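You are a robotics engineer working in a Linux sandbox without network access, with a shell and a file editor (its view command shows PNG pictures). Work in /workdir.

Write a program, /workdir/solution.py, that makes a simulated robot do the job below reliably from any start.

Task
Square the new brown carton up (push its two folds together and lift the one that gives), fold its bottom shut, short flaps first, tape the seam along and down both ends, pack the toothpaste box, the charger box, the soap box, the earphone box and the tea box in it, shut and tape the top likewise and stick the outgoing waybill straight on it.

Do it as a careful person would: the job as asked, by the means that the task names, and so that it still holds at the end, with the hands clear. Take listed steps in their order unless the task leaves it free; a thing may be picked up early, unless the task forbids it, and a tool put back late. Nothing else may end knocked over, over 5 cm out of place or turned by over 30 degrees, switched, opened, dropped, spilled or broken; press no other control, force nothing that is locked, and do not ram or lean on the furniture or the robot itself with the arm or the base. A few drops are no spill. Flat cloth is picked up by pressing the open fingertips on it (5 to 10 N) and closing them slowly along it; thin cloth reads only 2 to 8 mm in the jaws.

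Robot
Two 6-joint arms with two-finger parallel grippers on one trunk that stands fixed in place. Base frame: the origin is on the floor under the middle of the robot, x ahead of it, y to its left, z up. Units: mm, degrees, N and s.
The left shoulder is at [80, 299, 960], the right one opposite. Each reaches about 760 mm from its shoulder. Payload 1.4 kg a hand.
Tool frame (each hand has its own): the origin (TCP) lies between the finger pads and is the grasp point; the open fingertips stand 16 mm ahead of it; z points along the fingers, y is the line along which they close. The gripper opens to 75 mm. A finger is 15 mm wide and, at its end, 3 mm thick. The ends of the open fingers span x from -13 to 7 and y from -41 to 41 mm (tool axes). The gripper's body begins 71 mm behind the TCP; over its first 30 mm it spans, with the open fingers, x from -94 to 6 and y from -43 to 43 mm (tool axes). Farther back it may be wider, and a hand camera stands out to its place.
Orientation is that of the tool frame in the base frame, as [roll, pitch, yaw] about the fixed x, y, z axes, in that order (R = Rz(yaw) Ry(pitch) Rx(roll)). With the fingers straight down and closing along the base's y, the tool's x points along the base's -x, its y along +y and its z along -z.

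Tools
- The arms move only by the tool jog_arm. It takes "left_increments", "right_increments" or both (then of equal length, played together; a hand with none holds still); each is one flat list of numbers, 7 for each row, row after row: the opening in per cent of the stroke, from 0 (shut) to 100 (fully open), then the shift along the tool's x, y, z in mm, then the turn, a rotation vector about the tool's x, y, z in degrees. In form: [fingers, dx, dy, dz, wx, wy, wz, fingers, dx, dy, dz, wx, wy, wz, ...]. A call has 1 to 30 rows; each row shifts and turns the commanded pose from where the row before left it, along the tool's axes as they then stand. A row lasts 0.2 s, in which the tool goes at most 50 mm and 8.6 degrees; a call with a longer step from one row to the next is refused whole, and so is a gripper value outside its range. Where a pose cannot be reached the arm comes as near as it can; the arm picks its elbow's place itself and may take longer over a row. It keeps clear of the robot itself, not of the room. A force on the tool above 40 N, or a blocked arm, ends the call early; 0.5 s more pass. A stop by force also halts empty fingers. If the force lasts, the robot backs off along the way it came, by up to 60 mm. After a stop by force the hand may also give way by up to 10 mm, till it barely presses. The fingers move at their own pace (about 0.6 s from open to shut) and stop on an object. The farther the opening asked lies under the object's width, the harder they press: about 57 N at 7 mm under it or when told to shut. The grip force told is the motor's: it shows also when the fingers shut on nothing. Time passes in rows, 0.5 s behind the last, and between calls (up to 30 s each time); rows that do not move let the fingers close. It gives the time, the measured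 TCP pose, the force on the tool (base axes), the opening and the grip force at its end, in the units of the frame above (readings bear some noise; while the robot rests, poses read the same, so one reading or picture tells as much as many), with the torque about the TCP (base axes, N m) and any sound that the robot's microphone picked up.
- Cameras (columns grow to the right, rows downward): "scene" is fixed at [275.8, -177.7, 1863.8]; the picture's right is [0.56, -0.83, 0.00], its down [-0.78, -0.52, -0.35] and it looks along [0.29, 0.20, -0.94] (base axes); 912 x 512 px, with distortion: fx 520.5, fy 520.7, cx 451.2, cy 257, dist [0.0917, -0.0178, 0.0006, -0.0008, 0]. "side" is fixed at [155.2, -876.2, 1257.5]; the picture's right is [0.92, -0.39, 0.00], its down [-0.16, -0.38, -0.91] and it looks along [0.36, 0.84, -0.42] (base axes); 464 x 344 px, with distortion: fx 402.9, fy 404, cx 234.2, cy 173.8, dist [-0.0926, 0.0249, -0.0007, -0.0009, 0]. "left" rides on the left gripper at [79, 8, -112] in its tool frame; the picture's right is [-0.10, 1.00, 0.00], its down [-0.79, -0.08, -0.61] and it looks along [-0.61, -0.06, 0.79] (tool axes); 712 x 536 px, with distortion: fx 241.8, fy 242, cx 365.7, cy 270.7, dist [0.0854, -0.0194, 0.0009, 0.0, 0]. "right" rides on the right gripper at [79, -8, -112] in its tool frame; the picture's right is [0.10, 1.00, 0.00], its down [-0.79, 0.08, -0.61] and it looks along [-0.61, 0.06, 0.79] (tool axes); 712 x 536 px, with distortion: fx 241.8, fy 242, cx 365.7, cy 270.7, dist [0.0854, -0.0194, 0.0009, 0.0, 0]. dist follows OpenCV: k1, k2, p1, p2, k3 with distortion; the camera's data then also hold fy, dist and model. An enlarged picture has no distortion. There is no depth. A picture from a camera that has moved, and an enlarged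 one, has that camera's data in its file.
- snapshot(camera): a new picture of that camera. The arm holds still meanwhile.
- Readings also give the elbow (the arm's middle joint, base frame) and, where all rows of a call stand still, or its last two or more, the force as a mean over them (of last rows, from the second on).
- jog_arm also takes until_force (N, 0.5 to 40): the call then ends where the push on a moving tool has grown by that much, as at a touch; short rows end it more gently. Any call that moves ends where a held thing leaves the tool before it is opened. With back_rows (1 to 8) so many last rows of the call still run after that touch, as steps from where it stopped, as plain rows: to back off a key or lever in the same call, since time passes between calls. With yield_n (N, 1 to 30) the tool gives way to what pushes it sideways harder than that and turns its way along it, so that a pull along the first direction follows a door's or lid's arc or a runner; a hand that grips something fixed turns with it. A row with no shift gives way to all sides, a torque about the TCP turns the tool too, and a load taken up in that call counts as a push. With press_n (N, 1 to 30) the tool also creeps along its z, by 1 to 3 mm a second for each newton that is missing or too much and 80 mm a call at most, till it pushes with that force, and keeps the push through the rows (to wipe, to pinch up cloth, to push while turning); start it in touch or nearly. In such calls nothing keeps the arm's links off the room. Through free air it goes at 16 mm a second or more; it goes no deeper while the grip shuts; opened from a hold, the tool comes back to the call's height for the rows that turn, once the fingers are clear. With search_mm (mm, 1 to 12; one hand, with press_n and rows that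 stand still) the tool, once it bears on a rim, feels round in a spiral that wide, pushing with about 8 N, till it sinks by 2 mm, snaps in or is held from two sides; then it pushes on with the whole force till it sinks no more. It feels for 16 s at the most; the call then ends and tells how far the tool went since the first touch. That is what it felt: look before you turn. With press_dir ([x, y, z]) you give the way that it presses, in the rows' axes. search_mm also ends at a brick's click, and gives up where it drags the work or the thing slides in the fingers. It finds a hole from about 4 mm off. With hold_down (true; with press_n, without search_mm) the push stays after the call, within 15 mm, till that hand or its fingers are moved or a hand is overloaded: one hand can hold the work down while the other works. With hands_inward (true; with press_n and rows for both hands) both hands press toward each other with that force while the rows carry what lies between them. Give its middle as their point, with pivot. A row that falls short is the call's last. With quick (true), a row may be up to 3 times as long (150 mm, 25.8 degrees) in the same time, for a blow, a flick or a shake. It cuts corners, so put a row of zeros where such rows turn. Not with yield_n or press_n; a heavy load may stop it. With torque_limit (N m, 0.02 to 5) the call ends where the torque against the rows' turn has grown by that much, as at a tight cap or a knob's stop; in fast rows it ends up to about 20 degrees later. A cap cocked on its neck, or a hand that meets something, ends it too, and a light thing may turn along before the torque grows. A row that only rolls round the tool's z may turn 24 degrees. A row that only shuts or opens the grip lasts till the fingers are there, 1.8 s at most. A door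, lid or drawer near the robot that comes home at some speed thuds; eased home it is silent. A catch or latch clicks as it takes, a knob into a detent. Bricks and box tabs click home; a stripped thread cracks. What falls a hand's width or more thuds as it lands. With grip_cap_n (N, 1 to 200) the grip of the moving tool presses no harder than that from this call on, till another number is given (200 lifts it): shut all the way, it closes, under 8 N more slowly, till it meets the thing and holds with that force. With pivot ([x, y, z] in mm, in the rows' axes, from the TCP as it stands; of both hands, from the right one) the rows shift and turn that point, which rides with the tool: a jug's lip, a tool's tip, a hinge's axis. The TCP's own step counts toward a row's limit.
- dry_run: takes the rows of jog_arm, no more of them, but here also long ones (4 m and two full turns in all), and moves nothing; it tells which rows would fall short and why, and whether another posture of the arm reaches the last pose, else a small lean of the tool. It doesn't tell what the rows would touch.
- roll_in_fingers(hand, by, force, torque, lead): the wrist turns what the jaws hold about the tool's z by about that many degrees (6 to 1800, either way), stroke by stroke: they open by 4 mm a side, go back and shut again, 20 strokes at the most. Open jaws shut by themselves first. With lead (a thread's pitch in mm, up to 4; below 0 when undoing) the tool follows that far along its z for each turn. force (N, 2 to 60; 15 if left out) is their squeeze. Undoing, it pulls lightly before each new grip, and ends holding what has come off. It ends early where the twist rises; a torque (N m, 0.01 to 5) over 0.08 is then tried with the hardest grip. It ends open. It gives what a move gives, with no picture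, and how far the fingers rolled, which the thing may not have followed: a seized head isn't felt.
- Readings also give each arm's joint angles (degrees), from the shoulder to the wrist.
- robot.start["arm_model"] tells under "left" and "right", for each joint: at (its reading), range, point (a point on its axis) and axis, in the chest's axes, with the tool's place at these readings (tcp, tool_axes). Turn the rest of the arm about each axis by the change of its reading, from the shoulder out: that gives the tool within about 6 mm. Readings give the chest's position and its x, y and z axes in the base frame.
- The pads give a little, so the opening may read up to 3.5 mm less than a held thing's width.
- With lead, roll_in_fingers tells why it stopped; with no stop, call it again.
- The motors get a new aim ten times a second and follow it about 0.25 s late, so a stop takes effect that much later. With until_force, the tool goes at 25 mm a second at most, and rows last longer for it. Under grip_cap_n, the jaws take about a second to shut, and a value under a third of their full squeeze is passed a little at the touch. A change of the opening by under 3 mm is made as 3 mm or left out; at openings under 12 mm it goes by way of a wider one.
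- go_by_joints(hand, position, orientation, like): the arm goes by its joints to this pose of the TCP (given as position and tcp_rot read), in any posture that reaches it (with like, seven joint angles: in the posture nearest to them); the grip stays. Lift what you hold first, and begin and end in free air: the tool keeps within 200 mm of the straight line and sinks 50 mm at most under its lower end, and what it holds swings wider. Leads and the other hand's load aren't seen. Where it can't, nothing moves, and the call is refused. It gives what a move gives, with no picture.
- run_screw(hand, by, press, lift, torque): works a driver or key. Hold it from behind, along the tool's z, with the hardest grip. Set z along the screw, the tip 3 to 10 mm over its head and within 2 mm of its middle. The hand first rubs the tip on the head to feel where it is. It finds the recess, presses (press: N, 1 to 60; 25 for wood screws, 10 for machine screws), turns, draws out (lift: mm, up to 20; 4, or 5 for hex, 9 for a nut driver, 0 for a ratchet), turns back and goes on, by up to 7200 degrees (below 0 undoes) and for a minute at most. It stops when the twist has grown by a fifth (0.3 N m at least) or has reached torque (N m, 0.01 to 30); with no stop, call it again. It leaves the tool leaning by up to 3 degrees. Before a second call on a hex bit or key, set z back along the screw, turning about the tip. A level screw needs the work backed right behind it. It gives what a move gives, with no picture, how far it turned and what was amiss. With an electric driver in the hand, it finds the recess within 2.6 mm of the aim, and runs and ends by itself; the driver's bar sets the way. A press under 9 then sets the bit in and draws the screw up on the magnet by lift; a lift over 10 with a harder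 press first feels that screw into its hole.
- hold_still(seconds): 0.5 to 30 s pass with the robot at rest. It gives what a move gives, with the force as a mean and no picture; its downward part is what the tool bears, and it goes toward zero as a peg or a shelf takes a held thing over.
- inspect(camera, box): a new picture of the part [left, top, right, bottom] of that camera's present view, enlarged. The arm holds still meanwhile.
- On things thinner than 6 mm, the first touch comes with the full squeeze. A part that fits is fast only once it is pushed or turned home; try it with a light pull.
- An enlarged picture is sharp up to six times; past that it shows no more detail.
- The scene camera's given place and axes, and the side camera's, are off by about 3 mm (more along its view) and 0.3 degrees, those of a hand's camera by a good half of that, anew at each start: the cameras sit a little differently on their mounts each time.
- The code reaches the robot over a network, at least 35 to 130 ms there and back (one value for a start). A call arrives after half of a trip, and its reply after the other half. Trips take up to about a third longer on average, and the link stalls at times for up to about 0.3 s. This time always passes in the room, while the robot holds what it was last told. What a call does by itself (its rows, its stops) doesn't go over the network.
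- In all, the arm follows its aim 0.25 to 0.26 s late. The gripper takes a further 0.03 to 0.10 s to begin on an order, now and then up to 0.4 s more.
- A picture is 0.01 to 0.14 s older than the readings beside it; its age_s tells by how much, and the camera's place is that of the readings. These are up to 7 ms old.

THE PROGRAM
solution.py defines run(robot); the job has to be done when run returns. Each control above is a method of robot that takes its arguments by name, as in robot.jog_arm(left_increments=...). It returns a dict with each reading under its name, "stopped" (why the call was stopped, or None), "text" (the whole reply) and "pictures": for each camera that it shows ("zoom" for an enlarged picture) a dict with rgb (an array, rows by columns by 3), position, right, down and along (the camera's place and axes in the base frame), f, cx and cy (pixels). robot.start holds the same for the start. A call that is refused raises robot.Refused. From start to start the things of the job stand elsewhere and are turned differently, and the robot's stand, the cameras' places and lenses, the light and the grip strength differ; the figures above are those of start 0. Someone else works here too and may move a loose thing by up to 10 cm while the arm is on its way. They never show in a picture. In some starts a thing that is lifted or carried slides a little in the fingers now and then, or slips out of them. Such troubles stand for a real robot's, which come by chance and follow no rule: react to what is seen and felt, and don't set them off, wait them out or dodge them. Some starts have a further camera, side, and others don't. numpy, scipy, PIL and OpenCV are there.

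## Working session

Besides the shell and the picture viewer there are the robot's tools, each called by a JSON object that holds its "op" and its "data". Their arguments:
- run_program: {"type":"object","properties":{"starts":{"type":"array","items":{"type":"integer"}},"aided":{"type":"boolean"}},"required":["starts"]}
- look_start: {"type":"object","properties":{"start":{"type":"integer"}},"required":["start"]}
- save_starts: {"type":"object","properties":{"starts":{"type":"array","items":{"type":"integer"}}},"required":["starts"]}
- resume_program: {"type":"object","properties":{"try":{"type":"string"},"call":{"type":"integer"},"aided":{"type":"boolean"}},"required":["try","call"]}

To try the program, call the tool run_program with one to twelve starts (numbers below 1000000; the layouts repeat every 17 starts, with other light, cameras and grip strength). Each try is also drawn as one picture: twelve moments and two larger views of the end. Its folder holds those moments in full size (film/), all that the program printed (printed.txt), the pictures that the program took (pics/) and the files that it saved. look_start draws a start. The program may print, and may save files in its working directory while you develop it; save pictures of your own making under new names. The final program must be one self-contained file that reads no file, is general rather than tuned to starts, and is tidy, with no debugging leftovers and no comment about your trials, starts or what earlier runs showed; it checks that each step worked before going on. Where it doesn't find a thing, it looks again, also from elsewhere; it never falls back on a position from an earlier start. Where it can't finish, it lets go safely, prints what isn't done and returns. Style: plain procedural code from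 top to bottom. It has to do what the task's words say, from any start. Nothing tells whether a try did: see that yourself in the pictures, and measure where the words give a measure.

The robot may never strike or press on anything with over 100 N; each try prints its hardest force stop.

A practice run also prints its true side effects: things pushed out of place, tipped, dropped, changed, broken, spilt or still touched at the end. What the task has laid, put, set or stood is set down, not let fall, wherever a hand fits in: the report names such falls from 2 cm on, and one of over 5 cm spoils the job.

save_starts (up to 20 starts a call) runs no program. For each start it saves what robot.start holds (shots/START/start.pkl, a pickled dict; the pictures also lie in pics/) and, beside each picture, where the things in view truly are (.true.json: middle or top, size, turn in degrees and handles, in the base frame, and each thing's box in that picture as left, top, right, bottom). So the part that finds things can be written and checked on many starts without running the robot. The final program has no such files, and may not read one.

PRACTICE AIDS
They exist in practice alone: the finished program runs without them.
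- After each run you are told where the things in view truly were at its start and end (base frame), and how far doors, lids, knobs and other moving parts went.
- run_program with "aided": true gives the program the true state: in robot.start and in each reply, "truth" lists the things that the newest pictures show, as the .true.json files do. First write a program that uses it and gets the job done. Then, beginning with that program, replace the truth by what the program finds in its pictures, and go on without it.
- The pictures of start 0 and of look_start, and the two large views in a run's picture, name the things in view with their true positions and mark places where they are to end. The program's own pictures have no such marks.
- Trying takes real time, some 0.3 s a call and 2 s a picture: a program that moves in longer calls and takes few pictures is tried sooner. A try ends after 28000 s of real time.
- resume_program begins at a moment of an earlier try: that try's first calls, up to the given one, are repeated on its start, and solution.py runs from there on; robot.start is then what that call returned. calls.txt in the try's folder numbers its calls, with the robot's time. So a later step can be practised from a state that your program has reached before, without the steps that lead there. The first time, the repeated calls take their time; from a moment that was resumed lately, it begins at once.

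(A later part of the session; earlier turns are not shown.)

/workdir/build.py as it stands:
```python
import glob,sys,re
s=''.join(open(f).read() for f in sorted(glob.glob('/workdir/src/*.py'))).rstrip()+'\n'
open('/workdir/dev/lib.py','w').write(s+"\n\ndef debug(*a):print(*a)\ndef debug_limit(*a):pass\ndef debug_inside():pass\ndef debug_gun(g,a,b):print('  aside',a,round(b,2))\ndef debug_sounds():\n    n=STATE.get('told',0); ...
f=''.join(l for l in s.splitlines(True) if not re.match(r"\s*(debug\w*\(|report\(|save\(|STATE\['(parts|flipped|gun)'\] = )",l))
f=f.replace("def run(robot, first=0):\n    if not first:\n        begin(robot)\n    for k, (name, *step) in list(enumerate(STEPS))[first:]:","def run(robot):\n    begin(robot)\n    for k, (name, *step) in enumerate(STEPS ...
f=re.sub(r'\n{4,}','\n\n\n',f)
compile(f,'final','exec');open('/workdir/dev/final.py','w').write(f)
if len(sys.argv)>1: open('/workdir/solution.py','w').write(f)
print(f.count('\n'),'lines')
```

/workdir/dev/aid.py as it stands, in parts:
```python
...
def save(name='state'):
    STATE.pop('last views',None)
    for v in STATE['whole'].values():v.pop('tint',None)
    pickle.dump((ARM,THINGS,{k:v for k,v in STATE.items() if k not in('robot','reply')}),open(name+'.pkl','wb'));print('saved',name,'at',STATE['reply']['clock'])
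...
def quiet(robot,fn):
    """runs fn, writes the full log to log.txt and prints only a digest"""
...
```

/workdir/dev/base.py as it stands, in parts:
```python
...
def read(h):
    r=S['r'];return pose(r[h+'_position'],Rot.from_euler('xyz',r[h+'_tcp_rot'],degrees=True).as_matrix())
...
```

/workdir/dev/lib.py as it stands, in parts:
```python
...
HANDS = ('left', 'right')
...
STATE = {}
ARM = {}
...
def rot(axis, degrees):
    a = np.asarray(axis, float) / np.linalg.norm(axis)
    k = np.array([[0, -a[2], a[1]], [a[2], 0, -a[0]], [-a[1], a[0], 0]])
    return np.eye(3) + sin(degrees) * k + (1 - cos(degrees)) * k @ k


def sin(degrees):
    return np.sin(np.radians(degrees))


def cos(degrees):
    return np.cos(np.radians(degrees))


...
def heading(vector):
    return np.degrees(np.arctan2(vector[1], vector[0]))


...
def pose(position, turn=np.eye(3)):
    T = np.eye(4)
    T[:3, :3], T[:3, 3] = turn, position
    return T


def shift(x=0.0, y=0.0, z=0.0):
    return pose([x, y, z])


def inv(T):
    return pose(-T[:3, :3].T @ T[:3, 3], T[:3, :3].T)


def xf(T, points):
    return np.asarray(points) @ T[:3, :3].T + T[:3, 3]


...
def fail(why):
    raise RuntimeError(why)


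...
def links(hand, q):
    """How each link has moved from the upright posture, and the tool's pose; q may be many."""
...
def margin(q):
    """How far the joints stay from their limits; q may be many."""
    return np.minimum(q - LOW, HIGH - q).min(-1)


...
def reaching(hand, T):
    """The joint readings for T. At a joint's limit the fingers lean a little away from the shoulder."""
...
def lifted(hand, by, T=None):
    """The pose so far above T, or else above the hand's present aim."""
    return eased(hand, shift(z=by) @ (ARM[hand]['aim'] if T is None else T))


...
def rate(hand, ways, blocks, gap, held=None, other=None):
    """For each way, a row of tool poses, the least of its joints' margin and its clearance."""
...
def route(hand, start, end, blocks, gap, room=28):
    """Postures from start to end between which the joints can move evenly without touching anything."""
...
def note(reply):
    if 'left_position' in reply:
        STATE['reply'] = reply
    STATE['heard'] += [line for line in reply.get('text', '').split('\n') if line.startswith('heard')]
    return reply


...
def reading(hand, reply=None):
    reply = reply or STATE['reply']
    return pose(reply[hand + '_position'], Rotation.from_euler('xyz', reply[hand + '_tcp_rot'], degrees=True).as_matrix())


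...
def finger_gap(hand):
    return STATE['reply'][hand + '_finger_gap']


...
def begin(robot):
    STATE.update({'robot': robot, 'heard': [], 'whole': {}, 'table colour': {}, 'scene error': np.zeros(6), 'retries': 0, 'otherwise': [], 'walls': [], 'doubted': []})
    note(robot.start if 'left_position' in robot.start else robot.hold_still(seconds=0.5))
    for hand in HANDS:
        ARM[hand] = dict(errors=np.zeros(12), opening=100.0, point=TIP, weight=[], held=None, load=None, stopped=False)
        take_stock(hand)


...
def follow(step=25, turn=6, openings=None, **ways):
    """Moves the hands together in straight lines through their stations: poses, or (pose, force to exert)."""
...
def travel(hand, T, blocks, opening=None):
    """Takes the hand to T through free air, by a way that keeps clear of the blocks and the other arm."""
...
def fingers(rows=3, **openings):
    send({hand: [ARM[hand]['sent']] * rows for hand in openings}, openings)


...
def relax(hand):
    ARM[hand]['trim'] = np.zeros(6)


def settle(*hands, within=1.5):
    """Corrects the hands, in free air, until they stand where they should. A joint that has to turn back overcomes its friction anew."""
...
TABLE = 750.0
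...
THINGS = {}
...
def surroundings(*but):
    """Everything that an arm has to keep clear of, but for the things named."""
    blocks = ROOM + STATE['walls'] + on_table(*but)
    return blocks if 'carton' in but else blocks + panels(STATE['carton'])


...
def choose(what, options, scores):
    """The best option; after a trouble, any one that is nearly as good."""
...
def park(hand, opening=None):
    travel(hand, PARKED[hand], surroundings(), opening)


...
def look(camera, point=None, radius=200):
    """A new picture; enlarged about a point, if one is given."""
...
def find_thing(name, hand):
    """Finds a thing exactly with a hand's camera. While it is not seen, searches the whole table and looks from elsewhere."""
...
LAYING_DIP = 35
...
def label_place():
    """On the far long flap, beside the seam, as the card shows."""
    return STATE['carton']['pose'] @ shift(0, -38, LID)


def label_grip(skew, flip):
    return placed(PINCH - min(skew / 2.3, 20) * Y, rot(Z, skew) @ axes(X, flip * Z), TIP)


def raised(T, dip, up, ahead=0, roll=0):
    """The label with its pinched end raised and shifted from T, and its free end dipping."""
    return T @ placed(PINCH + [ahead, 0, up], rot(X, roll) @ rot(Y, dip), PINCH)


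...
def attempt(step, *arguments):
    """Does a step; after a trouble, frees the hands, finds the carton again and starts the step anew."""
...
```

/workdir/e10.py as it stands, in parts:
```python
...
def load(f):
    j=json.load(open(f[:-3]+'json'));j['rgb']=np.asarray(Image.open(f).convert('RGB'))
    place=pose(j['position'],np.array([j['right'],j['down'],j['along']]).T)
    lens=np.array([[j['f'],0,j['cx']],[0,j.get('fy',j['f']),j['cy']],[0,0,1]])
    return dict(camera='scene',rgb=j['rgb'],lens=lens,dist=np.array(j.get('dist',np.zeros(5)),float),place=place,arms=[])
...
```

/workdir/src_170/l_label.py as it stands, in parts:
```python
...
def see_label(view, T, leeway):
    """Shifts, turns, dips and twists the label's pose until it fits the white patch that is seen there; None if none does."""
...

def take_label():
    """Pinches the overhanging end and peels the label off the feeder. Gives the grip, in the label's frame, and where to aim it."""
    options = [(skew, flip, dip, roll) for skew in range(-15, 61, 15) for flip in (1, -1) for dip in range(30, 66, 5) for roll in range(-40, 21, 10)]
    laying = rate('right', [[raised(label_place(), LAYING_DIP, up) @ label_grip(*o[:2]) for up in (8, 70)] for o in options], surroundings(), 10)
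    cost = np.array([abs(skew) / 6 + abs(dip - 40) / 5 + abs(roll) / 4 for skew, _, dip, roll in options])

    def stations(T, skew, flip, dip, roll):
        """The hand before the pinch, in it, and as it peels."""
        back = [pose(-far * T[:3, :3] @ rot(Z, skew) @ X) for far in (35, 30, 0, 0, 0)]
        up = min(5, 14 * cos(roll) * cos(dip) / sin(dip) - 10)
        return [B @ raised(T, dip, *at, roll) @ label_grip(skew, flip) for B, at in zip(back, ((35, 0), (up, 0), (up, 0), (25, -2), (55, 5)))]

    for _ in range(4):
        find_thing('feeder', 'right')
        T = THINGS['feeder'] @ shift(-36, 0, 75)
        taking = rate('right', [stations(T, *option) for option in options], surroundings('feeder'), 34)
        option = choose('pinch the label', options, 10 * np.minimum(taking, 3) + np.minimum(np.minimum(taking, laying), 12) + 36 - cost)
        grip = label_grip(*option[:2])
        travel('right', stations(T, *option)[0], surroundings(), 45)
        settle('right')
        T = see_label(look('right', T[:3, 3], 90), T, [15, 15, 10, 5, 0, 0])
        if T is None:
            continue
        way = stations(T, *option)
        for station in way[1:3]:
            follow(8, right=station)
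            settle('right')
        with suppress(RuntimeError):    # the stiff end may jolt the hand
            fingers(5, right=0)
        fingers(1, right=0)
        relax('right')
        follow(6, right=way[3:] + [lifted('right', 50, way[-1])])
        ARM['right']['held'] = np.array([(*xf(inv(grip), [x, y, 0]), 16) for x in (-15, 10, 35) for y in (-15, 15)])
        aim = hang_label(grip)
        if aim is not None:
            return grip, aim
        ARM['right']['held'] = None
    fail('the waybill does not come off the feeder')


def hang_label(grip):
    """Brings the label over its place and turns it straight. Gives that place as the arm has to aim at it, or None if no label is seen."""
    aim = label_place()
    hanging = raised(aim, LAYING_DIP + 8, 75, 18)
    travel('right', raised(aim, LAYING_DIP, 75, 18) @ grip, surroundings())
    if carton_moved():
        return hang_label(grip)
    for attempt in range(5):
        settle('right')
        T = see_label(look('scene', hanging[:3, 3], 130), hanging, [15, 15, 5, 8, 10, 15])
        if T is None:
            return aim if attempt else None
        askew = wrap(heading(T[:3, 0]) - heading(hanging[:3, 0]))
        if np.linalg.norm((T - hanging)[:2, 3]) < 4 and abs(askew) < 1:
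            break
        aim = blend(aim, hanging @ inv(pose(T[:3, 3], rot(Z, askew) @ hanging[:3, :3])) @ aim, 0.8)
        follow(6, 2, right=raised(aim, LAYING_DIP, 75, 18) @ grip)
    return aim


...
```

View /workdir/view/m.png

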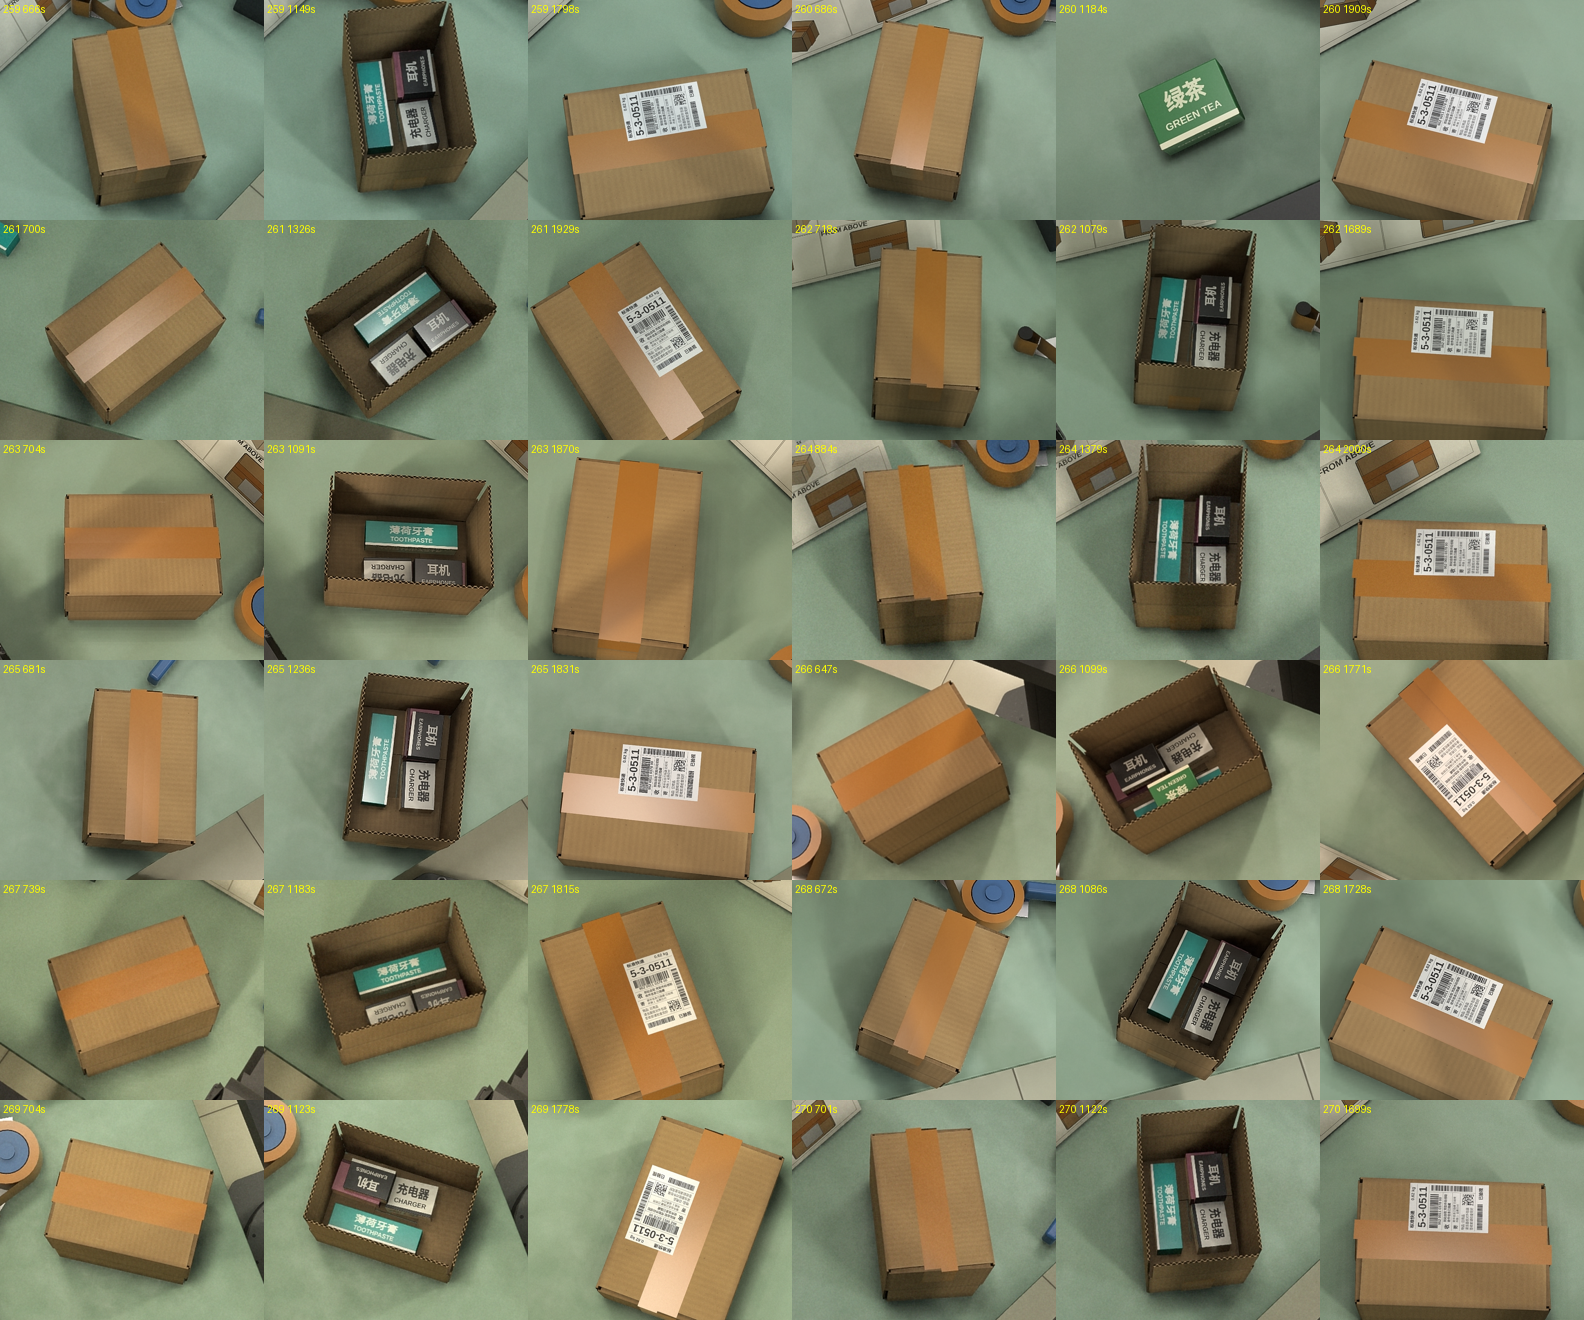

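View /workdir/runs/176_start263/film.png

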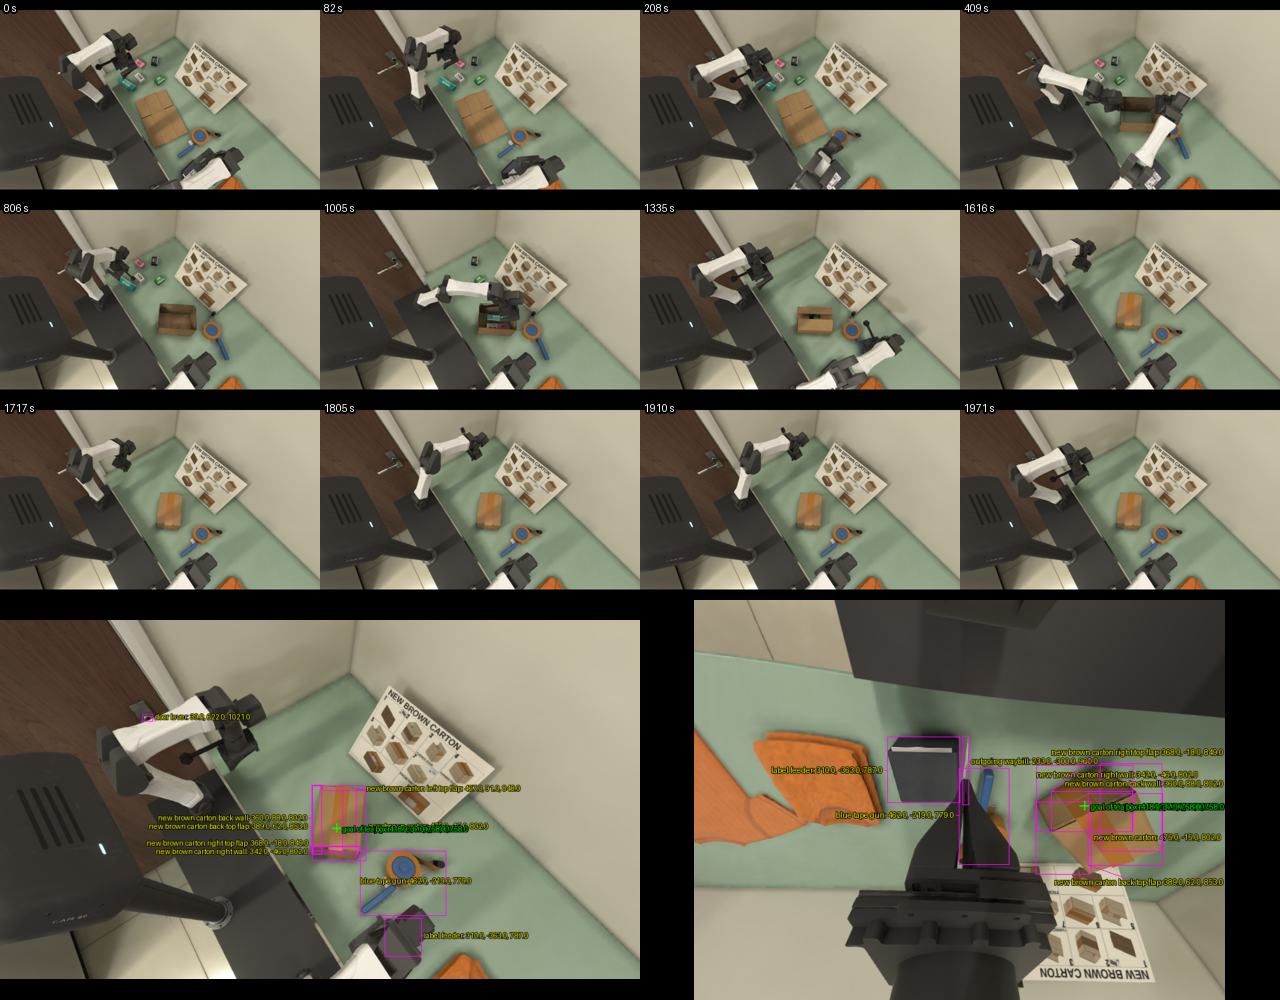

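```bash
cd /workdir && D=runs/176_start263; awk '$2>1610 && $2<1730' $D/calls.txt | awk '{printf "%s:%s:%s ", $1,$2,$4}'; echo; ls $D/pics | grep png | tail -75 | tr '\n' ' '; grep -n "^def carton_moved" -A22 src/*.py | cut -c1-200;  grep -n "^def look(" -A32 src/*.py | cut -c1-200
```

```text
1046:1612.4:jog_arm 1047:1613.6:hold_still 1048:1613.7:snapshot 1049:1616.1:jog_arm 1050:1616.2:snapshot 1051:1618.2:jog_arm 1052:1619.4:hold_still 1053:1619.5:snapshot 1054:1621.5:jog_arm 1055:1622.8:hold_still 1056:1622.8:snapshot 1057:1624.7:jog_arm 1058:1625.9:hold_still 1059:1626.0:snapshot 1060:1627.6:jog_arm 1061:1628.8:hold_still 1062:1628.9:snapshot 1063:1632.8:jog_arm 1064:1634.0:hold_still 1065:1634.1:snapshot 1066:1637.3:jog_arm 1067:1637.4:snapshot 1068:1639.5:jog_arm 1069:1640.7:hold_still 1070:1640.7:snapshot 1071:1642.8:jog_arm 1072:1644.0:hold_still 1073:1644.0:snapshot 1074:1646.0:jog_arm 1075:1647.2:hold_still 1076:1647.3:snapshot 1077:1650.0:jog_arm 1078:1651.4:jog_arm 1079:1652.7:jog_arm 1080:1654.1:jog_arm 1081:1655.3:jog_arm 1082:1657.9:jog_arm 1083:1659.8:jog_arm 1084:1660.6:jog_arm 1085:1661.4:jog_arm 1086:1661.5:inspect 1087:1661.8:inspect 1088:1663.4:jog_arm 1089:1664.6:hold_still 1090:1664.7:snapshot 1091:1666.8:jog_arm 1092:1666.9:snapshot 1093:1669.6:jog_arm 1094:1670.7:hold_still 1095:1670.8:snapshot 1096:1672.9:jog_arm 1097:1674.1:hold_still 1098:1674.1:snapshot 1099:1676.0:jog_arm 1100:1677.2:hold_still 1101:1677.3:snapshot 1102:1678.9:jog_arm 1103:1680.1:hold_still 1104:1680.2:snapshot 1105:1683.0:jog_arm 1106:1684.2:hold_still 1107:1684.3:snapshot 1108:1686.2:jog_arm 1109:1687.3:hold_still 1110:1687.4:snapshot 1111:1690.8:jog_arm 1112:1692.0:hold_still 1113:1692.0:snapshot 1114:1694.6:jog_arm 1115:1694.7:snapshot 1116:1696.0:jog_arm 1117:1697.2:hold_still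 1118:1697.3:snapshot 1119:1699.3:jog_arm 1120:1700.5:hold_still 1121:1700.6:snapshot 1122:1703.2:jog_arm 1123:1704.4:hold_still 1124:1704.5:snapshot 1125:1706.5:jog_arm 1126:1707.7:hold_still 1127:1707.8:snapshot 1128:1711.7:jog_arm 1129:1712.9:hold_still 1130:1713.0:snapshot 1131:1717.3:jog_arm 1132:1717.3:snapshot 1133:1719.4:jog_arm 1134:1720.6:hold_still 1135:1720.7:snapshot 1136:1722.7:jog_arm 1137:1723.9:hold_still 1138:1724.0:snapshot 1139:1725.8:jog_arm 1140:1727.0:hold_still 1141:1727.1:snapshot 1142:1729.8:jog_arm 
387_zoom.png 390_right.png 393_right.png 394_scene.png 398_right.png 402_right.png 410_zoom.png 419_zoom.png 437_zoom.png 441_zoom.png 444_zoom.png 475_zoom.png 482_zoom.png 492_zoom.png 498_zoom.png 512_zoom.png 518_zoom.png 528_zoom.png 531_left.png 534_left.png 538_left.png 539_scene.png 543_left.png 551_left.png 580_zoom.png 583_left.png 586_left.png 589_left.png 590_scene.png 595_left.png 599_left.png 637_zoom.png 640_left.png 643_left.png 646_left.png 647_scene.png 654_left.png 659_left.png 689_zoom.png 692_left.png 695_left.png 698_left.png 699_scene.png 706_left.png 710_left.png 713_left.png 714_scene.png 720_left.png 725_left.png 753_zoom.png 757_left.png 760_left.png 763_left.png 764_scene.png 770_left.png 778_left.png 809_zoom.png 815_zoom.png 839_zoom.png 846_zoom.png 869_zoom.png 874_zoom.png 907_zoom.png 910_right.png 913_right.png 914_scene.png 920_right.png 924_right.png 929_zoom.png 935_zoom.png 957_zoom.png 960_zoom.png 964_zoom.png 992_zoom.png 999_zoom.png src/e_find.py:79:def carton_moved():
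src/e_find.py-80-    """Tells whether the carton's outline has left its known place; if so, finds it again with the arms away."""
src/e_find.py-81-    box = STATE['carton']
src/e_find.py-82-    seen = carton_outline(look('scene', box['pose'][:3, 3], 280), box, 110)
src/e_find.py-83-    debug('  outline', len(seen[1]), np.mean(np.abs(ray_gaps([seen], panels(box))) < 6).round(2) if len(seen[1]) else 0)
src/e_find.py-84-    if len(seen[1]) < 25 or np.mean(np.abs(ray_gaps([seen], panels(box))) < 6) > 0.6:
src/e_find.py-85-        return False
src/e_find.py-86-    debug('again, moved')
src/e_find.py-87-    for hand in free_hands():
src/e_find.py-88-        relax(hand)
src/e_find.py-89-        back_off(hand)
src/e_find.py-90-        park(hand)
src/e_find.py-91-    find_carton(leeway=80)
src/e_find.py-92-    return True
src/e_find.py-93-
src/e_find.py-94-
src/e_find.py-95-def beside_arms(view):
src/e_find.py-96-    """The pixels that no arm covers."""
src/e_find.py-97-    clear = np.ones(view['rgb'].shape[:2], 'u1')
src/e_find.py-98-    for middles, radii in view['arms']:
src/e_find.py-99-        sizes = (radii + 10) * view['lens'][0, 0] / np.linalg.norm(middles - view_pose(view)[:3, 3], axis=1)
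src/e_find.py-100-        for pixel, size in zip(project(view, middles).astype(int).tolist(), sizes):
src/e_find.py-101-            cv2.circle(clear, pixel, int(size), 0, -1)
src/d_see.py:19:def look(camera, point=None, radius=200):
src/d_see.py-20-    """A new picture; enlarged about a point, if one is given."""
src/d_see.py-21-    robot, whole = STATE['robot'], STATE['whole'].get(camera)
src/d_see.py-22-    if camera in HANDS:
src/d_see.py-23-        wait(0.6)
src/d_see.py-24-    if point is not None and whole is not None:
src/d_see.py-25-        whole = {**whole, 'q': joints(camera)} if camera in HANDS else whole
src/d_see.py-26-        size = np.array(whole['rgb'].shape[1::-1])
src/d_see.py-27-        half = radius * whole['lens'][0, 0] / np.linalg.norm(view_pose(whole)[:3, 3] - point) * size / size[1]
src/d_see.py-28-        middle = np.clip(project(whole, point)[0], half, size - half)
src/d_see.py-29-        if (half < size / 2).all():
src/d_see.py-30-            box = np.r_[middle - half, middle + half].astype(int).tolist()
src/d_see.py-31-            return take_view(camera, note(robot.inspect(camera=camera, box=box))['pictures']['zoom'])
src/d_see.py-32-    STATE['whole'][camera] = take_view(camera, note(robot.snapshot(camera=camera))['pictures'][camera])
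src/d_see.py-33-    return STATE['whole'][camera]
src/d_see.py-34-
src/d_see.py-35-
src/d_see.py-36-def view_pose(view):
src/d_see.py-37-    if view['camera'] in HANDS:
src/d_see.py-38-        return tool_pose(view['camera'], view['q']) @ pose(ARM[view['camera']]['errors'][9:]) @ view['place']
src/d_see.py-39-    error = STATE['scene error']
src/d_see.py-40-    return pose(view['place'][:3, 3] + error[:3], from_vector(error[3:]) @ view['place'][:3, :3])
src/d_see.py-41-
src/d_see.py-42-
src/d_see.py-43-def project(view, points):
src/d_see.py-44-    """The pixels at which points are seen; far outside the picture for those that lie beside or behind the camera."""
src/d_see.py-45-    x, y, z = xf(inv(view_pose(view)), np.reshape(points, (-1, 3))).T
src/d_see.py-46-    ahead = z > 0.5 * np.hypot(x, y)
src/d_see.py-47-    x, y = x / np.where(ahead, z, 1e9), y / np.where(ahead, z, 1e9)
src/d_see.py-48-    r, (k1, k2, p1, p2, _) = x * x + y * y, view['dist']
src/d_see.py-49-    grow = 1 + k1 * r + k2 * r * r
src/d_see.py-50-    flat = np.c_[x * grow + 2 * p1 * x * y + p2 * (r + 2 * x * x), y * grow + 2 * p2 * x * y + p1 * (r + 2 * y * y), np.ones(len(x))]
src/d_see.py-51-    return np.where(ahead[:, None], flat @ view['lens'][:2].T, -1e4)
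```

```bash
cd /workdir && D=runs/176_start263; awk '$2>1520 && $2<=1613' $D/calls.txt | awk '{printf "%s:%s:%s ", $1,$2,$4}'; echo; python - <<'E'
import glob,os
from PIL import Image,ImageDraw
D='runs/176_start263/pics/'
fs=sorted(glob.glob(D+'*.png'),key=lambda f:int(os.path.basename(f).split('_')[0]))
fs=[f for f in fs if 1020<int(os.path.basename(f).split('_')[0])<1092]
print([os.path.basename(f) for f in fs])
z=[f for f in fs if 'zoom' in f][-6:]
M=Image.new('RGB',(3*520,2*400))
for i,f in enumerate(z):
    im=Image.open(f);im.thumbnail((520,400));ImageDraw.Draw(im).text((3,3),os.path.basename(f),fill='yellow');M.paste(im,(i%3*520,i//3*400))
M.save('view/l263.png')
E
```

```text
981:1522.2:jog_arm 982:1523.2:jog_arm 983:1524.8:jog_arm 984:1526.7:jog_arm 985:1530.1:jog_arm 986:1531.2:hold_still 987:1531.3:snapshot 988:1538.4:jog_arm 989:1539.2:jog_arm 990:1540.4:hold_still 991:1540.5:inspect 992:1542.3:jog_arm 993:1543.7:jog_arm 994:1545.7:jog_arm 995:1546.5:jog_arm 996:1551.1:jog_arm 997:1551.9:jog_arm 998:1553.3:jog_arm 999:1554.8:jog_arm 1000:1555.6:jog_arm 1001:1558.6:jog_arm 1002:1559.4:jog_arm 1003:1560.2:jog_arm 1004:1560.3:inspect 1005:1560.5:inspect 1006:1562.5:jog_arm 1007:1563.7:hold_still 1008:1563.8:snapshot 1009:1566.4:jog_arm 1010:1566.5:snapshot 1011:1568.9:jog_arm 1012:1570.1:hold_still 1013:1570.2:snapshot 1014:1572.2:jog_arm 1015:1573.4:hold_still 1016:1573.5:snapshot 1017:1575.2:jog_arm 1018:1576.4:hold_still 1019:1576.4:snapshot 1020:1579.1:jog_arm 1021:1580.3:hold_still 1022:1580.4:snapshot 1023:1582.5:jog_arm 1024:1583.7:hold_still 1025:1583.8:snapshot 1026:1586.8:jog_arm 1027:1588.0:hold_still 1028:1588.1:snapshot 1029:1590.0:jog_arm 1030:1591.2:hold_still 1031:1591.2:snapshot 1032:1595.3:jog_arm 1033:1596.5:hold_still 1034:1596.5:snapshot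 1035:1599.8:jog_arm 1036:1599.9:snapshot 1037:1601.2:jog_arm 1038:1602.3:hold_still 1039:1602.5:snapshot 1040:1604.5:jog_arm 1041:1605.7:hold_still 1042:1605.8:snapshot 1043:1607.7:jog_arm 1044:1608.8:hold_still 1045:1608.9:snapshot 1046:1612.4:jog_arm 
['1022_right.png', '1030_right.png', '1043_right.png', '1047_zoom.png', '1060_zoom.png', '1061_zoom.png', '1064_right.png', '1066_scene.png', '1069_left.png', '1072_left.png', '1075_left.png', '1078_right.png', '1081_right.png', '1084_left.png', '1087_left.png', '1090_right.png']
```

View /workdir/view/l263.png

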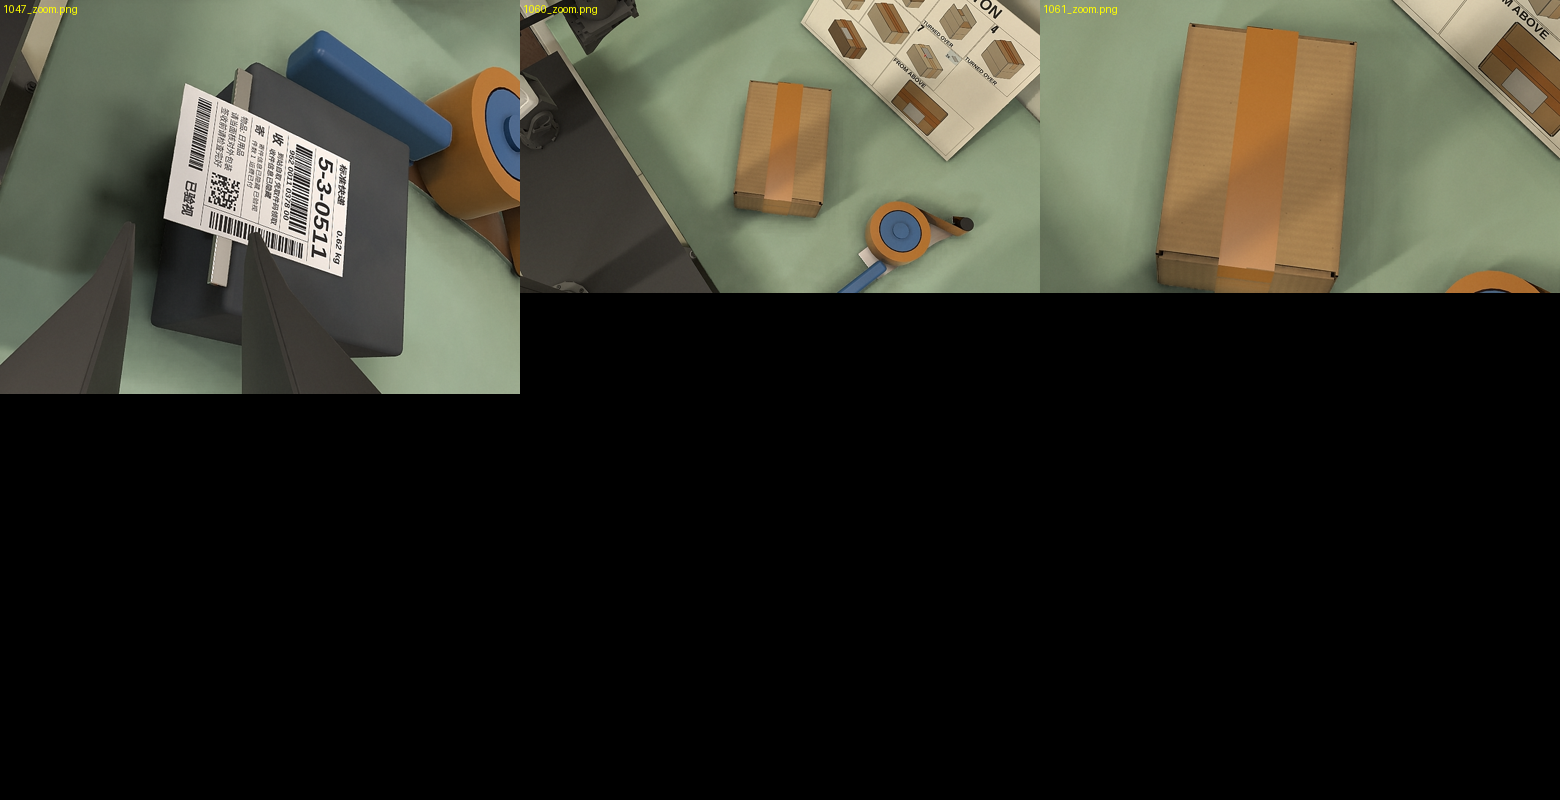

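```bash
cd /workdir; cat > t30.py <<'E'
import sys,glob,re,pickle,os
sys.path.insert(0,'dev')
from aid import *
c=[p for p in glob.glob('runs/*/s2[01].pkl') if int(re.findall(r'start(\d+)',p)[0])%17==8]
c.sort(key=os.path.getmtime);print(c[-3:])
if not c:
    c=[p for p in glob.glob('runs/*/s*.pkl') if int(re.findall(r'start(\d+)',p)[0])%17==8];c.sort(key=os.path.getmtime);print(c[-3:])
a,t,s=pickle.load(open(c[-1],'rb'));ARM.update(a);THINGS.update(t);STATE.update(s)
print({k:(v[:3,3].round(),round(heading(v[:3,0]))) for k,v in THINGS.items()},STATE['carton']['pose'][:3,3],heading(STATE['carton']['pose'][:3,0]))
def rep(h):
    T=links(h,ARM[h]['q'])[1];return {h+'_position':T[:3,3],h+'_tcp_rot':Rotation.from_matrix(T[:3,:3]).as_euler('xyz',degrees=True),h+'_finger_gap':0.}
STATE['reply']={**rep('left'),**rep('right')};STATE['retries']=0
g=pose([0,0,0],rot(Z,1));THINGS['gun']=pose([*(np.array([462,-219,0])-xf(g,[93.9,16.4,0]))[:2],TABLE],rot(Z,1))
STATE['carton']['pose']=pose([418,37,STATE['carton']['pose'][2,3]],rot(Z,48))
options = [(skew, flip, dip, roll) for skew in range(-15, 61, 15) for flip in (1, -1) for dip in range(30, 66, 5) for roll in range(-40, 21, 10)]
laying = rate('right', [[raised(label_place(), LAYING_DIP, up) @ label_grip(*o[:2]) for up in (8, 70)] for o in options], surroundings(), 10)
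cost = np.array([abs(skew) / 6 + abs(dip - 40) / 5 + abs(roll) / 4 for skew, _, dip, roll in options])
def stations(T, skew, flip, dip, roll):
    back = [pose(-far * T[:3, :3] @ rot(Z, skew) @ X) for far in (35, 30, 0, 0, 0)]
    up = min(5, 14 * cos(roll) * cos(dip) / sin(dip) - 10)
    return [B @ raised(T, dip, *at, roll) @ label_grip(skew, flip) for B, at in zip(back, ((35, 0), (up, 0), (up, 0), (25, -2), (55, 5)))]
T = THINGS['feeder'] @ shift(-36, 0, 75)
taking = rate('right', [stations(T, *option) for option in options], surroundings('feeder'), 34)
sc=10 * np.minimum(taking, 3) + np.minimum(np.minimum(taking, laying), 12) + 36 - cost
for k in np.argsort(-sc)[:6]:
    o=options[k];way=stations(T,*o);grip=label_grip(*o[:2]);up=lifted('right',50,way[-1])
    ARM['right']['held']=np.array([(*xf(inv(grip), [x, y, 0]), 16) for x in (-15, 10, 35) for y in (-15, 15)])
    end=reaching('right',raised(label_place(), LAYING_DIP, 75, 18) @ grip)
    try:r=len(route('right',reaching('right',up),end,surroundings(),0))
    except RuntimeError as e:r=str(e)
    print(o,round(sc[k],1),round(taking[k],1),round(laying[k],1),'margins',[round(float(margin(reaching('right',W)))) for W in way+[up]],round(float(margin(end))),r,reaching('right',up).round(),end.round())
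E
timeout 100 python t30.py
```

```text
['runs/139_start93/s21.pkl', 'runs/148_start212/s20.pkl', 'runs/148_start212/s21.pkl']
{'feeder': (array([ 294., -370.,  750.]), 5), 'gun': (array([ 350., -241.,  750.]), -2)} [414.7  34.5 804. ] 51.74229804328043
(60, 1, 65, -40) 11.6 2.5 -24.1 margins [27, 37, 38, 33, 26, 16] -18 2 [-52.  -2. 118.  72.  66.  12.] [ 16.  82.  13. 106.  17.   8.]
(60, 1, 35, -40) 10.3 1.9 -24.1 margins [24, 32, 37, 32, 25, 16] -18 2 [-58.  -2. 121.  72.  51. -24.] [ 16.  82.  13. 106.  17.   8.]
(60, 1, 40, -40) 7.5 1.6 -24.1 margins [26, 34, 38, 32, 26, 17] -18 2 [-57.  -3. 121.  71.  53. -18.] [ 16.  82.  13. 106.  17.   8.]
(45, 1, 65, -20) 7.4 -1.0 27.8 margins [27, 37, 39, 33, 26, 16] 22 3 [-57.   1. 119.  72.  60.  10.] [16. 47. 75. 42. 24. 43.]
(45, 1, 65, -30) 6.0 -0.9 27.8 margins [33, 35, 32, 35, 32, 19] 22 2 [-53.  -6. 121.  69.  65.  16.] [16. 47. 75. 42. 24. 43.]
(45, 1, 60, -20) 5.8 -1.2 27.8 margins [27, 36, 38, 34, 27, 16] 22 3 [-59.   1. 120.  72.  57.   5.] [16. 47. 75. 42. 24. 43.]
```

```bash
cd /workdir && cp -r src src_176 && python - <<'E'
s=open('src/l_label.py').read()
a=s.index('def take_label():');b=s.index('def hang_label(grip):')
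old=s[a:b]
head=old[:old.index('    for _ in range(4):')]
head=head.replace('def take_label():','def peel_label():').replace(" Gives the grip, in the label's frame, and where to aim it.","")
new=head+'''    find_thing('feeder', 'right')
    T = THINGS['feeder'] @ shift(-36, 0, 75)
    room = np.minimum(laying, rate('right', [stations(T, *option) for option in options], surroundings('feeder'), 34))
    option = choose('pinch the label', options, 10 * np.minimum(room, 3) + np.minimum(room, 12) + 50 - cost)
    travel('right', stations(T, *option)[0], surroundings(), 45)
    settle('right')
    T = see_label(look('right', T[:3, 3], 90), T, [15, 15, 10, 5, 0, 0])
    if T is None:
        return
    way = stations(T, *option)
    for station in way[1:3]:
        follow(8, right=station)
        settle('right')
    with suppress(RuntimeError):    # the stiff end may jolt the hand
        fingers(5, right=0)
    fingers(1, right=0)
    STATE['label grip'] = label_grip(*option[:2])
    relax('right')
    follow(6, right=way[3:] + [lifted('right', 50, way[-1])])


def take_label():
    """Hangs the label over its place; the fingers may hold it already. Gives the grip, in the label's frame, and where to aim it."""
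    for _ in range(4):
        if 'label grip' not in STATE:
            peel_label()
        if 'label grip' in STATE:
            grip = STATE['label grip']
            ARM['right']['held'] = np.array([(*xf(inv(grip), [x, y, 0]), 16) for x in (-15, 10, 35) for y in (-15, 15)])
            aim = hang_label(grip)
            if aim is not None:
                return grip, aim
            ARM['right']['held'] = None
            del STATE['label grip']
    return fail('the waybill does not come off the feeder')


'''
s=s[:a]+new+s[b:]
o="""    relax('right')
    follow(4, openings={'right': 16}"""
assert s.count(o)==1
s=s.replace(o,"""    relax('right')
    del STATE['label grip']
    follow(4, openings={'right': 16}""")
open('src/l_label.py','w').write(s)
E
python build.py; grep -h "pinch the label" runs/139_start93/log.txt runs/148_start212/log.txt; grep -H "pinch the label" runs/1[3-7]*/log.txt | awk -F'[_/: ]' '{s=$3; sub("start","",s); printf "%d:%s %s%s%s%s | ", s%17,$8,$9,$10,$11,$12}' | cut -c1-2500
cat > solution.py <<'E'
import sys; sys.path.insert(0,'/workdir/dev')
from aid import *
def job(robot):
    begin(robot);attempt(survey)
    STATE['carton']=pickle.load(open('/workdir/runs/148_start212/s21.pkl','rb'))[2]['carton']
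    lib.carton_moved=lambda:False;lib.withdraw=lambda *a:[park(h) for h in HANDS]
    n=[0];hang=lib.hang_label
    def h(grip):
        n[0]+=1
        if n[0]==1:fail('test')
        return hang(grip)
    lib.hang_label=h
    attempt(lambda:print('got',take_label()[1][:3,3]))
def run(robot):
    quiet(robot,lambda:job(robot))
E
```

```text
2664 lines
pinch the label 52 (60, 1, 65, -10)
pinch the label 9 (45, 1, 65, -20)
15:78 (0,1,40,0) | 15:77 (0,1,35,0) | 16:78 (0,1,40,0) | 16:78 (0,-1,40,0) | 16:77 (0,-1,35,0) | 16:77 (0,-1,35,0) | 0:78 (0,1,40,0) | 2:77 (0,1,45,0) | 13:78 (0,1,40,0) | 14:77 (0,1,45,0) | 10:78 (0,1,40,0) | 10:78 (0,1,40,0) | 5:76 (15,1,40,0) | 6:78 (0,1,40,0) | 7:78 (0,1,40,0) | 7:78 (0,1,40,0) | 8:52 (60,1,65,-10) | 11:78 (0,1,40,0) | 12:78 (0,1,40,0) | 2:77 (0,1,45,0) | 5:76 (15,1,40,0) | 7:78 (0,1,40,0) | 8:9 (45,1,65,-20) | 13:78 (0,1,40,0) | 9:54 (45,1,65,-10) | 15:78 (0,1,40,0) | 3:76 (15,1,40,0) | 16:78 (0,1,40,0) | 6:78 (0,1,40,0) | 7:78 (0,1,40,0) | 0:78 (0,1,40,0) | 12:78 (0,1,40,0) | 15:78 (0,1,40,0) | 2:77 (0,1,45,0) | 6:78 (0,1,40,0) | 2:77 (0,1,45,0) | 7:78 (0,1,40,0) | 7:78 (0,1,40,0) | 11:78 (0,1,40,0) | 9:55 (45,1,60,-10) | 13:78 (0,1,40,0) | 10:78 (0,1,40,0) | 6:78 (0,1,40,0) | 12:78 (0,1,40,0) | 1:78 (0,1,40,0) | 0:78 (0,1,40,0) | 2:77 (0,1,45,0) | 3:76 (15,1,40,0) | 6:78 (0,1,40,0) | 9:58 (45,1,45,-10) | 10:78 (0,1,40,0) | 16:78 (0,1,40,0) | 0:78 (0,1,40,0) | 10:78 (0,1,40,0) | 9:54 (45,1,65,-10) | 10:78 (0,1,40,0) | 
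```

{"op": "run_program", "data": {"starts": [263], "aided": true}}

```text
start 263: the program ran to its end; ended at 251 s after 174 calls; force stops 0; side effects: send waybill is still touched; picture: runs/177_start263/film.png
truly, at the start (base frame, mm): new brown carton middle [366.0, 127.0, 752.0], turned -100.0 degrees; toothpaste box middle [290.0, 407.0, 767.0], turned 111.0 degrees; new brown carton inside top [322.0, 135.0, 829.0], turned -100.0 degrees; charger box middle [392.0, 398.0, 767.0], turned -82.0 degrees; soap box middle [471.0, 513.0, 765.0], turned 105.0 degrees; earphone box middle [586.0, 467.0, 764.0], turned 48.0 degrees; tea box middle [513.0, 292.0, 770.0], turned 4.0 degrees; outgoing waybill middle [274.0, -366.0, 825.0], turned -85.0 degrees; label feeder middle [310.0, -363.0, 787.0], turned -85.0 degrees; blue tape gun middle [443.0, -220.0, 779.0], turned -2.0 degrees; folded orange t-shirt middle [398.0, -583.0, 781.0], turned -89.0 degrees; folded orange t-shirt middle [392.0, -577.0, 760.0], turned -91.0 degrees; new brown carton left bottom flap middle [288.0, 177.0, 758.0], turned to 0.0 degrees (shut 90.0, open 0.0); new brown carton front bottom flap middle [278.0, 143.0, 752.0], turned to -0.0 degrees (shut 90.0, open 0.0); new brown carton left wall middle [372.0, 162.0, 758.0], turned to 2.0 degrees (shut 90.0, open 0.0); door lever middle [39.0, 622.0, 1021.0], turned to -0.0 degrees (shut 0.0, open 40.0)
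truly, at the end (base frame, mm): new brown carton middle [366.0, 127.0, 752.0], turned -100.0 degrees; toothpaste box middle [290.0, 407.0, 767.0], turned 111.0 degrees; new brown carton inside top [322.0, 135.0, 829.0], turned -100.0 degrees; charger box middle [392.0, 398.0, 767.0], turned -82.0 degrees; soap box middle [471.0, 513.0, 765.0], turned 105.0 degrees; earphone box middle [586.0, 467.0, 764.0], turned 48.0 degrees; tea box middle [513.0, 292.0, 770.0], turned 4.0 degrees; outgoing waybill middle [452.0, 22.0, 913.0], turned -47.0 degrees; new brown carton back top flap middle [426.0, -36.0, 761.0], turned to 0.0 degrees (shut 90.0, open 0.0); new brown carton right top flap middle [416.0, -70.0, 754.0], turned to -0.0 degrees (shut 90.0, open 0.0); new brown carton back wall middle [339.0, -20.0, 761.0], turned to 178.0 degrees (shut 90.0, open 0.0); new brown carton right wall middle [333.0, -55.0, 754.0], turned to 2.0 degrees (shut 90.0, open 0.0); new brown carton front top flap middle [453.0, 112.0, 752.0], turned to -0.0 degrees (shut 90.0, open 0.0); new brown carton left top flap middle [455.0, 147.0, 758.0], turned to 0.0 degrees (shut 90.0, open 0.0); blue tape gun middle [443.0, -220.0, 779.0], turned -2.0 degrees; new brown carton back bottom flap middle [252.0, -4.0, 761.0], turned to 0.0 degrees (shut 90.0, open 0.0)
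truly, parts that move: new brown carton left bottom flap turns from 90 (shut) to 0 (open) degrees: 0 at the start, 0 to 0 on the way, 0 at the end; new brown carton front bottom flap turns from 90 (shut) to 0 (open) degrees: -0 at the start, -0 to -0 on the way, -0 at the end; new brown carton left wall turns from 90 (shut) to 0 (open) degrees: 2 at the start, 2 to 2 on the way, 2 at the end; door lever turns from 0 (shut) to 40 (open) degrees: -0 at the start, -0 to -0 on the way, -0 at the end; new brown carton right wall turns from 90 (shut) to 0 (open) degrees: 2 at the start, 2 to 2 on the way, 2 at the end; new brown carton right bottom flap turns from 90 (shut) to 0 (open) degrees: -0 at the start, -0 to -0 on the way, -0 at the end; new brown carton left top flap turns from 90 (shut) to 0 (open) degrees: 0 at the start, 0 to 0 on the way, 0 at the end; new brown carton front top flap turns from 90 (shut) to 0 (open) degrees: -0 at the start, -0 to -0 on the way, -0 at the end
got [450.7   2.2 858.7]
 | cuts 0 retries 1 |   label [-1.7  0.5 -0.2  0.7 -6.2 16.2] 0.98 0.92
```

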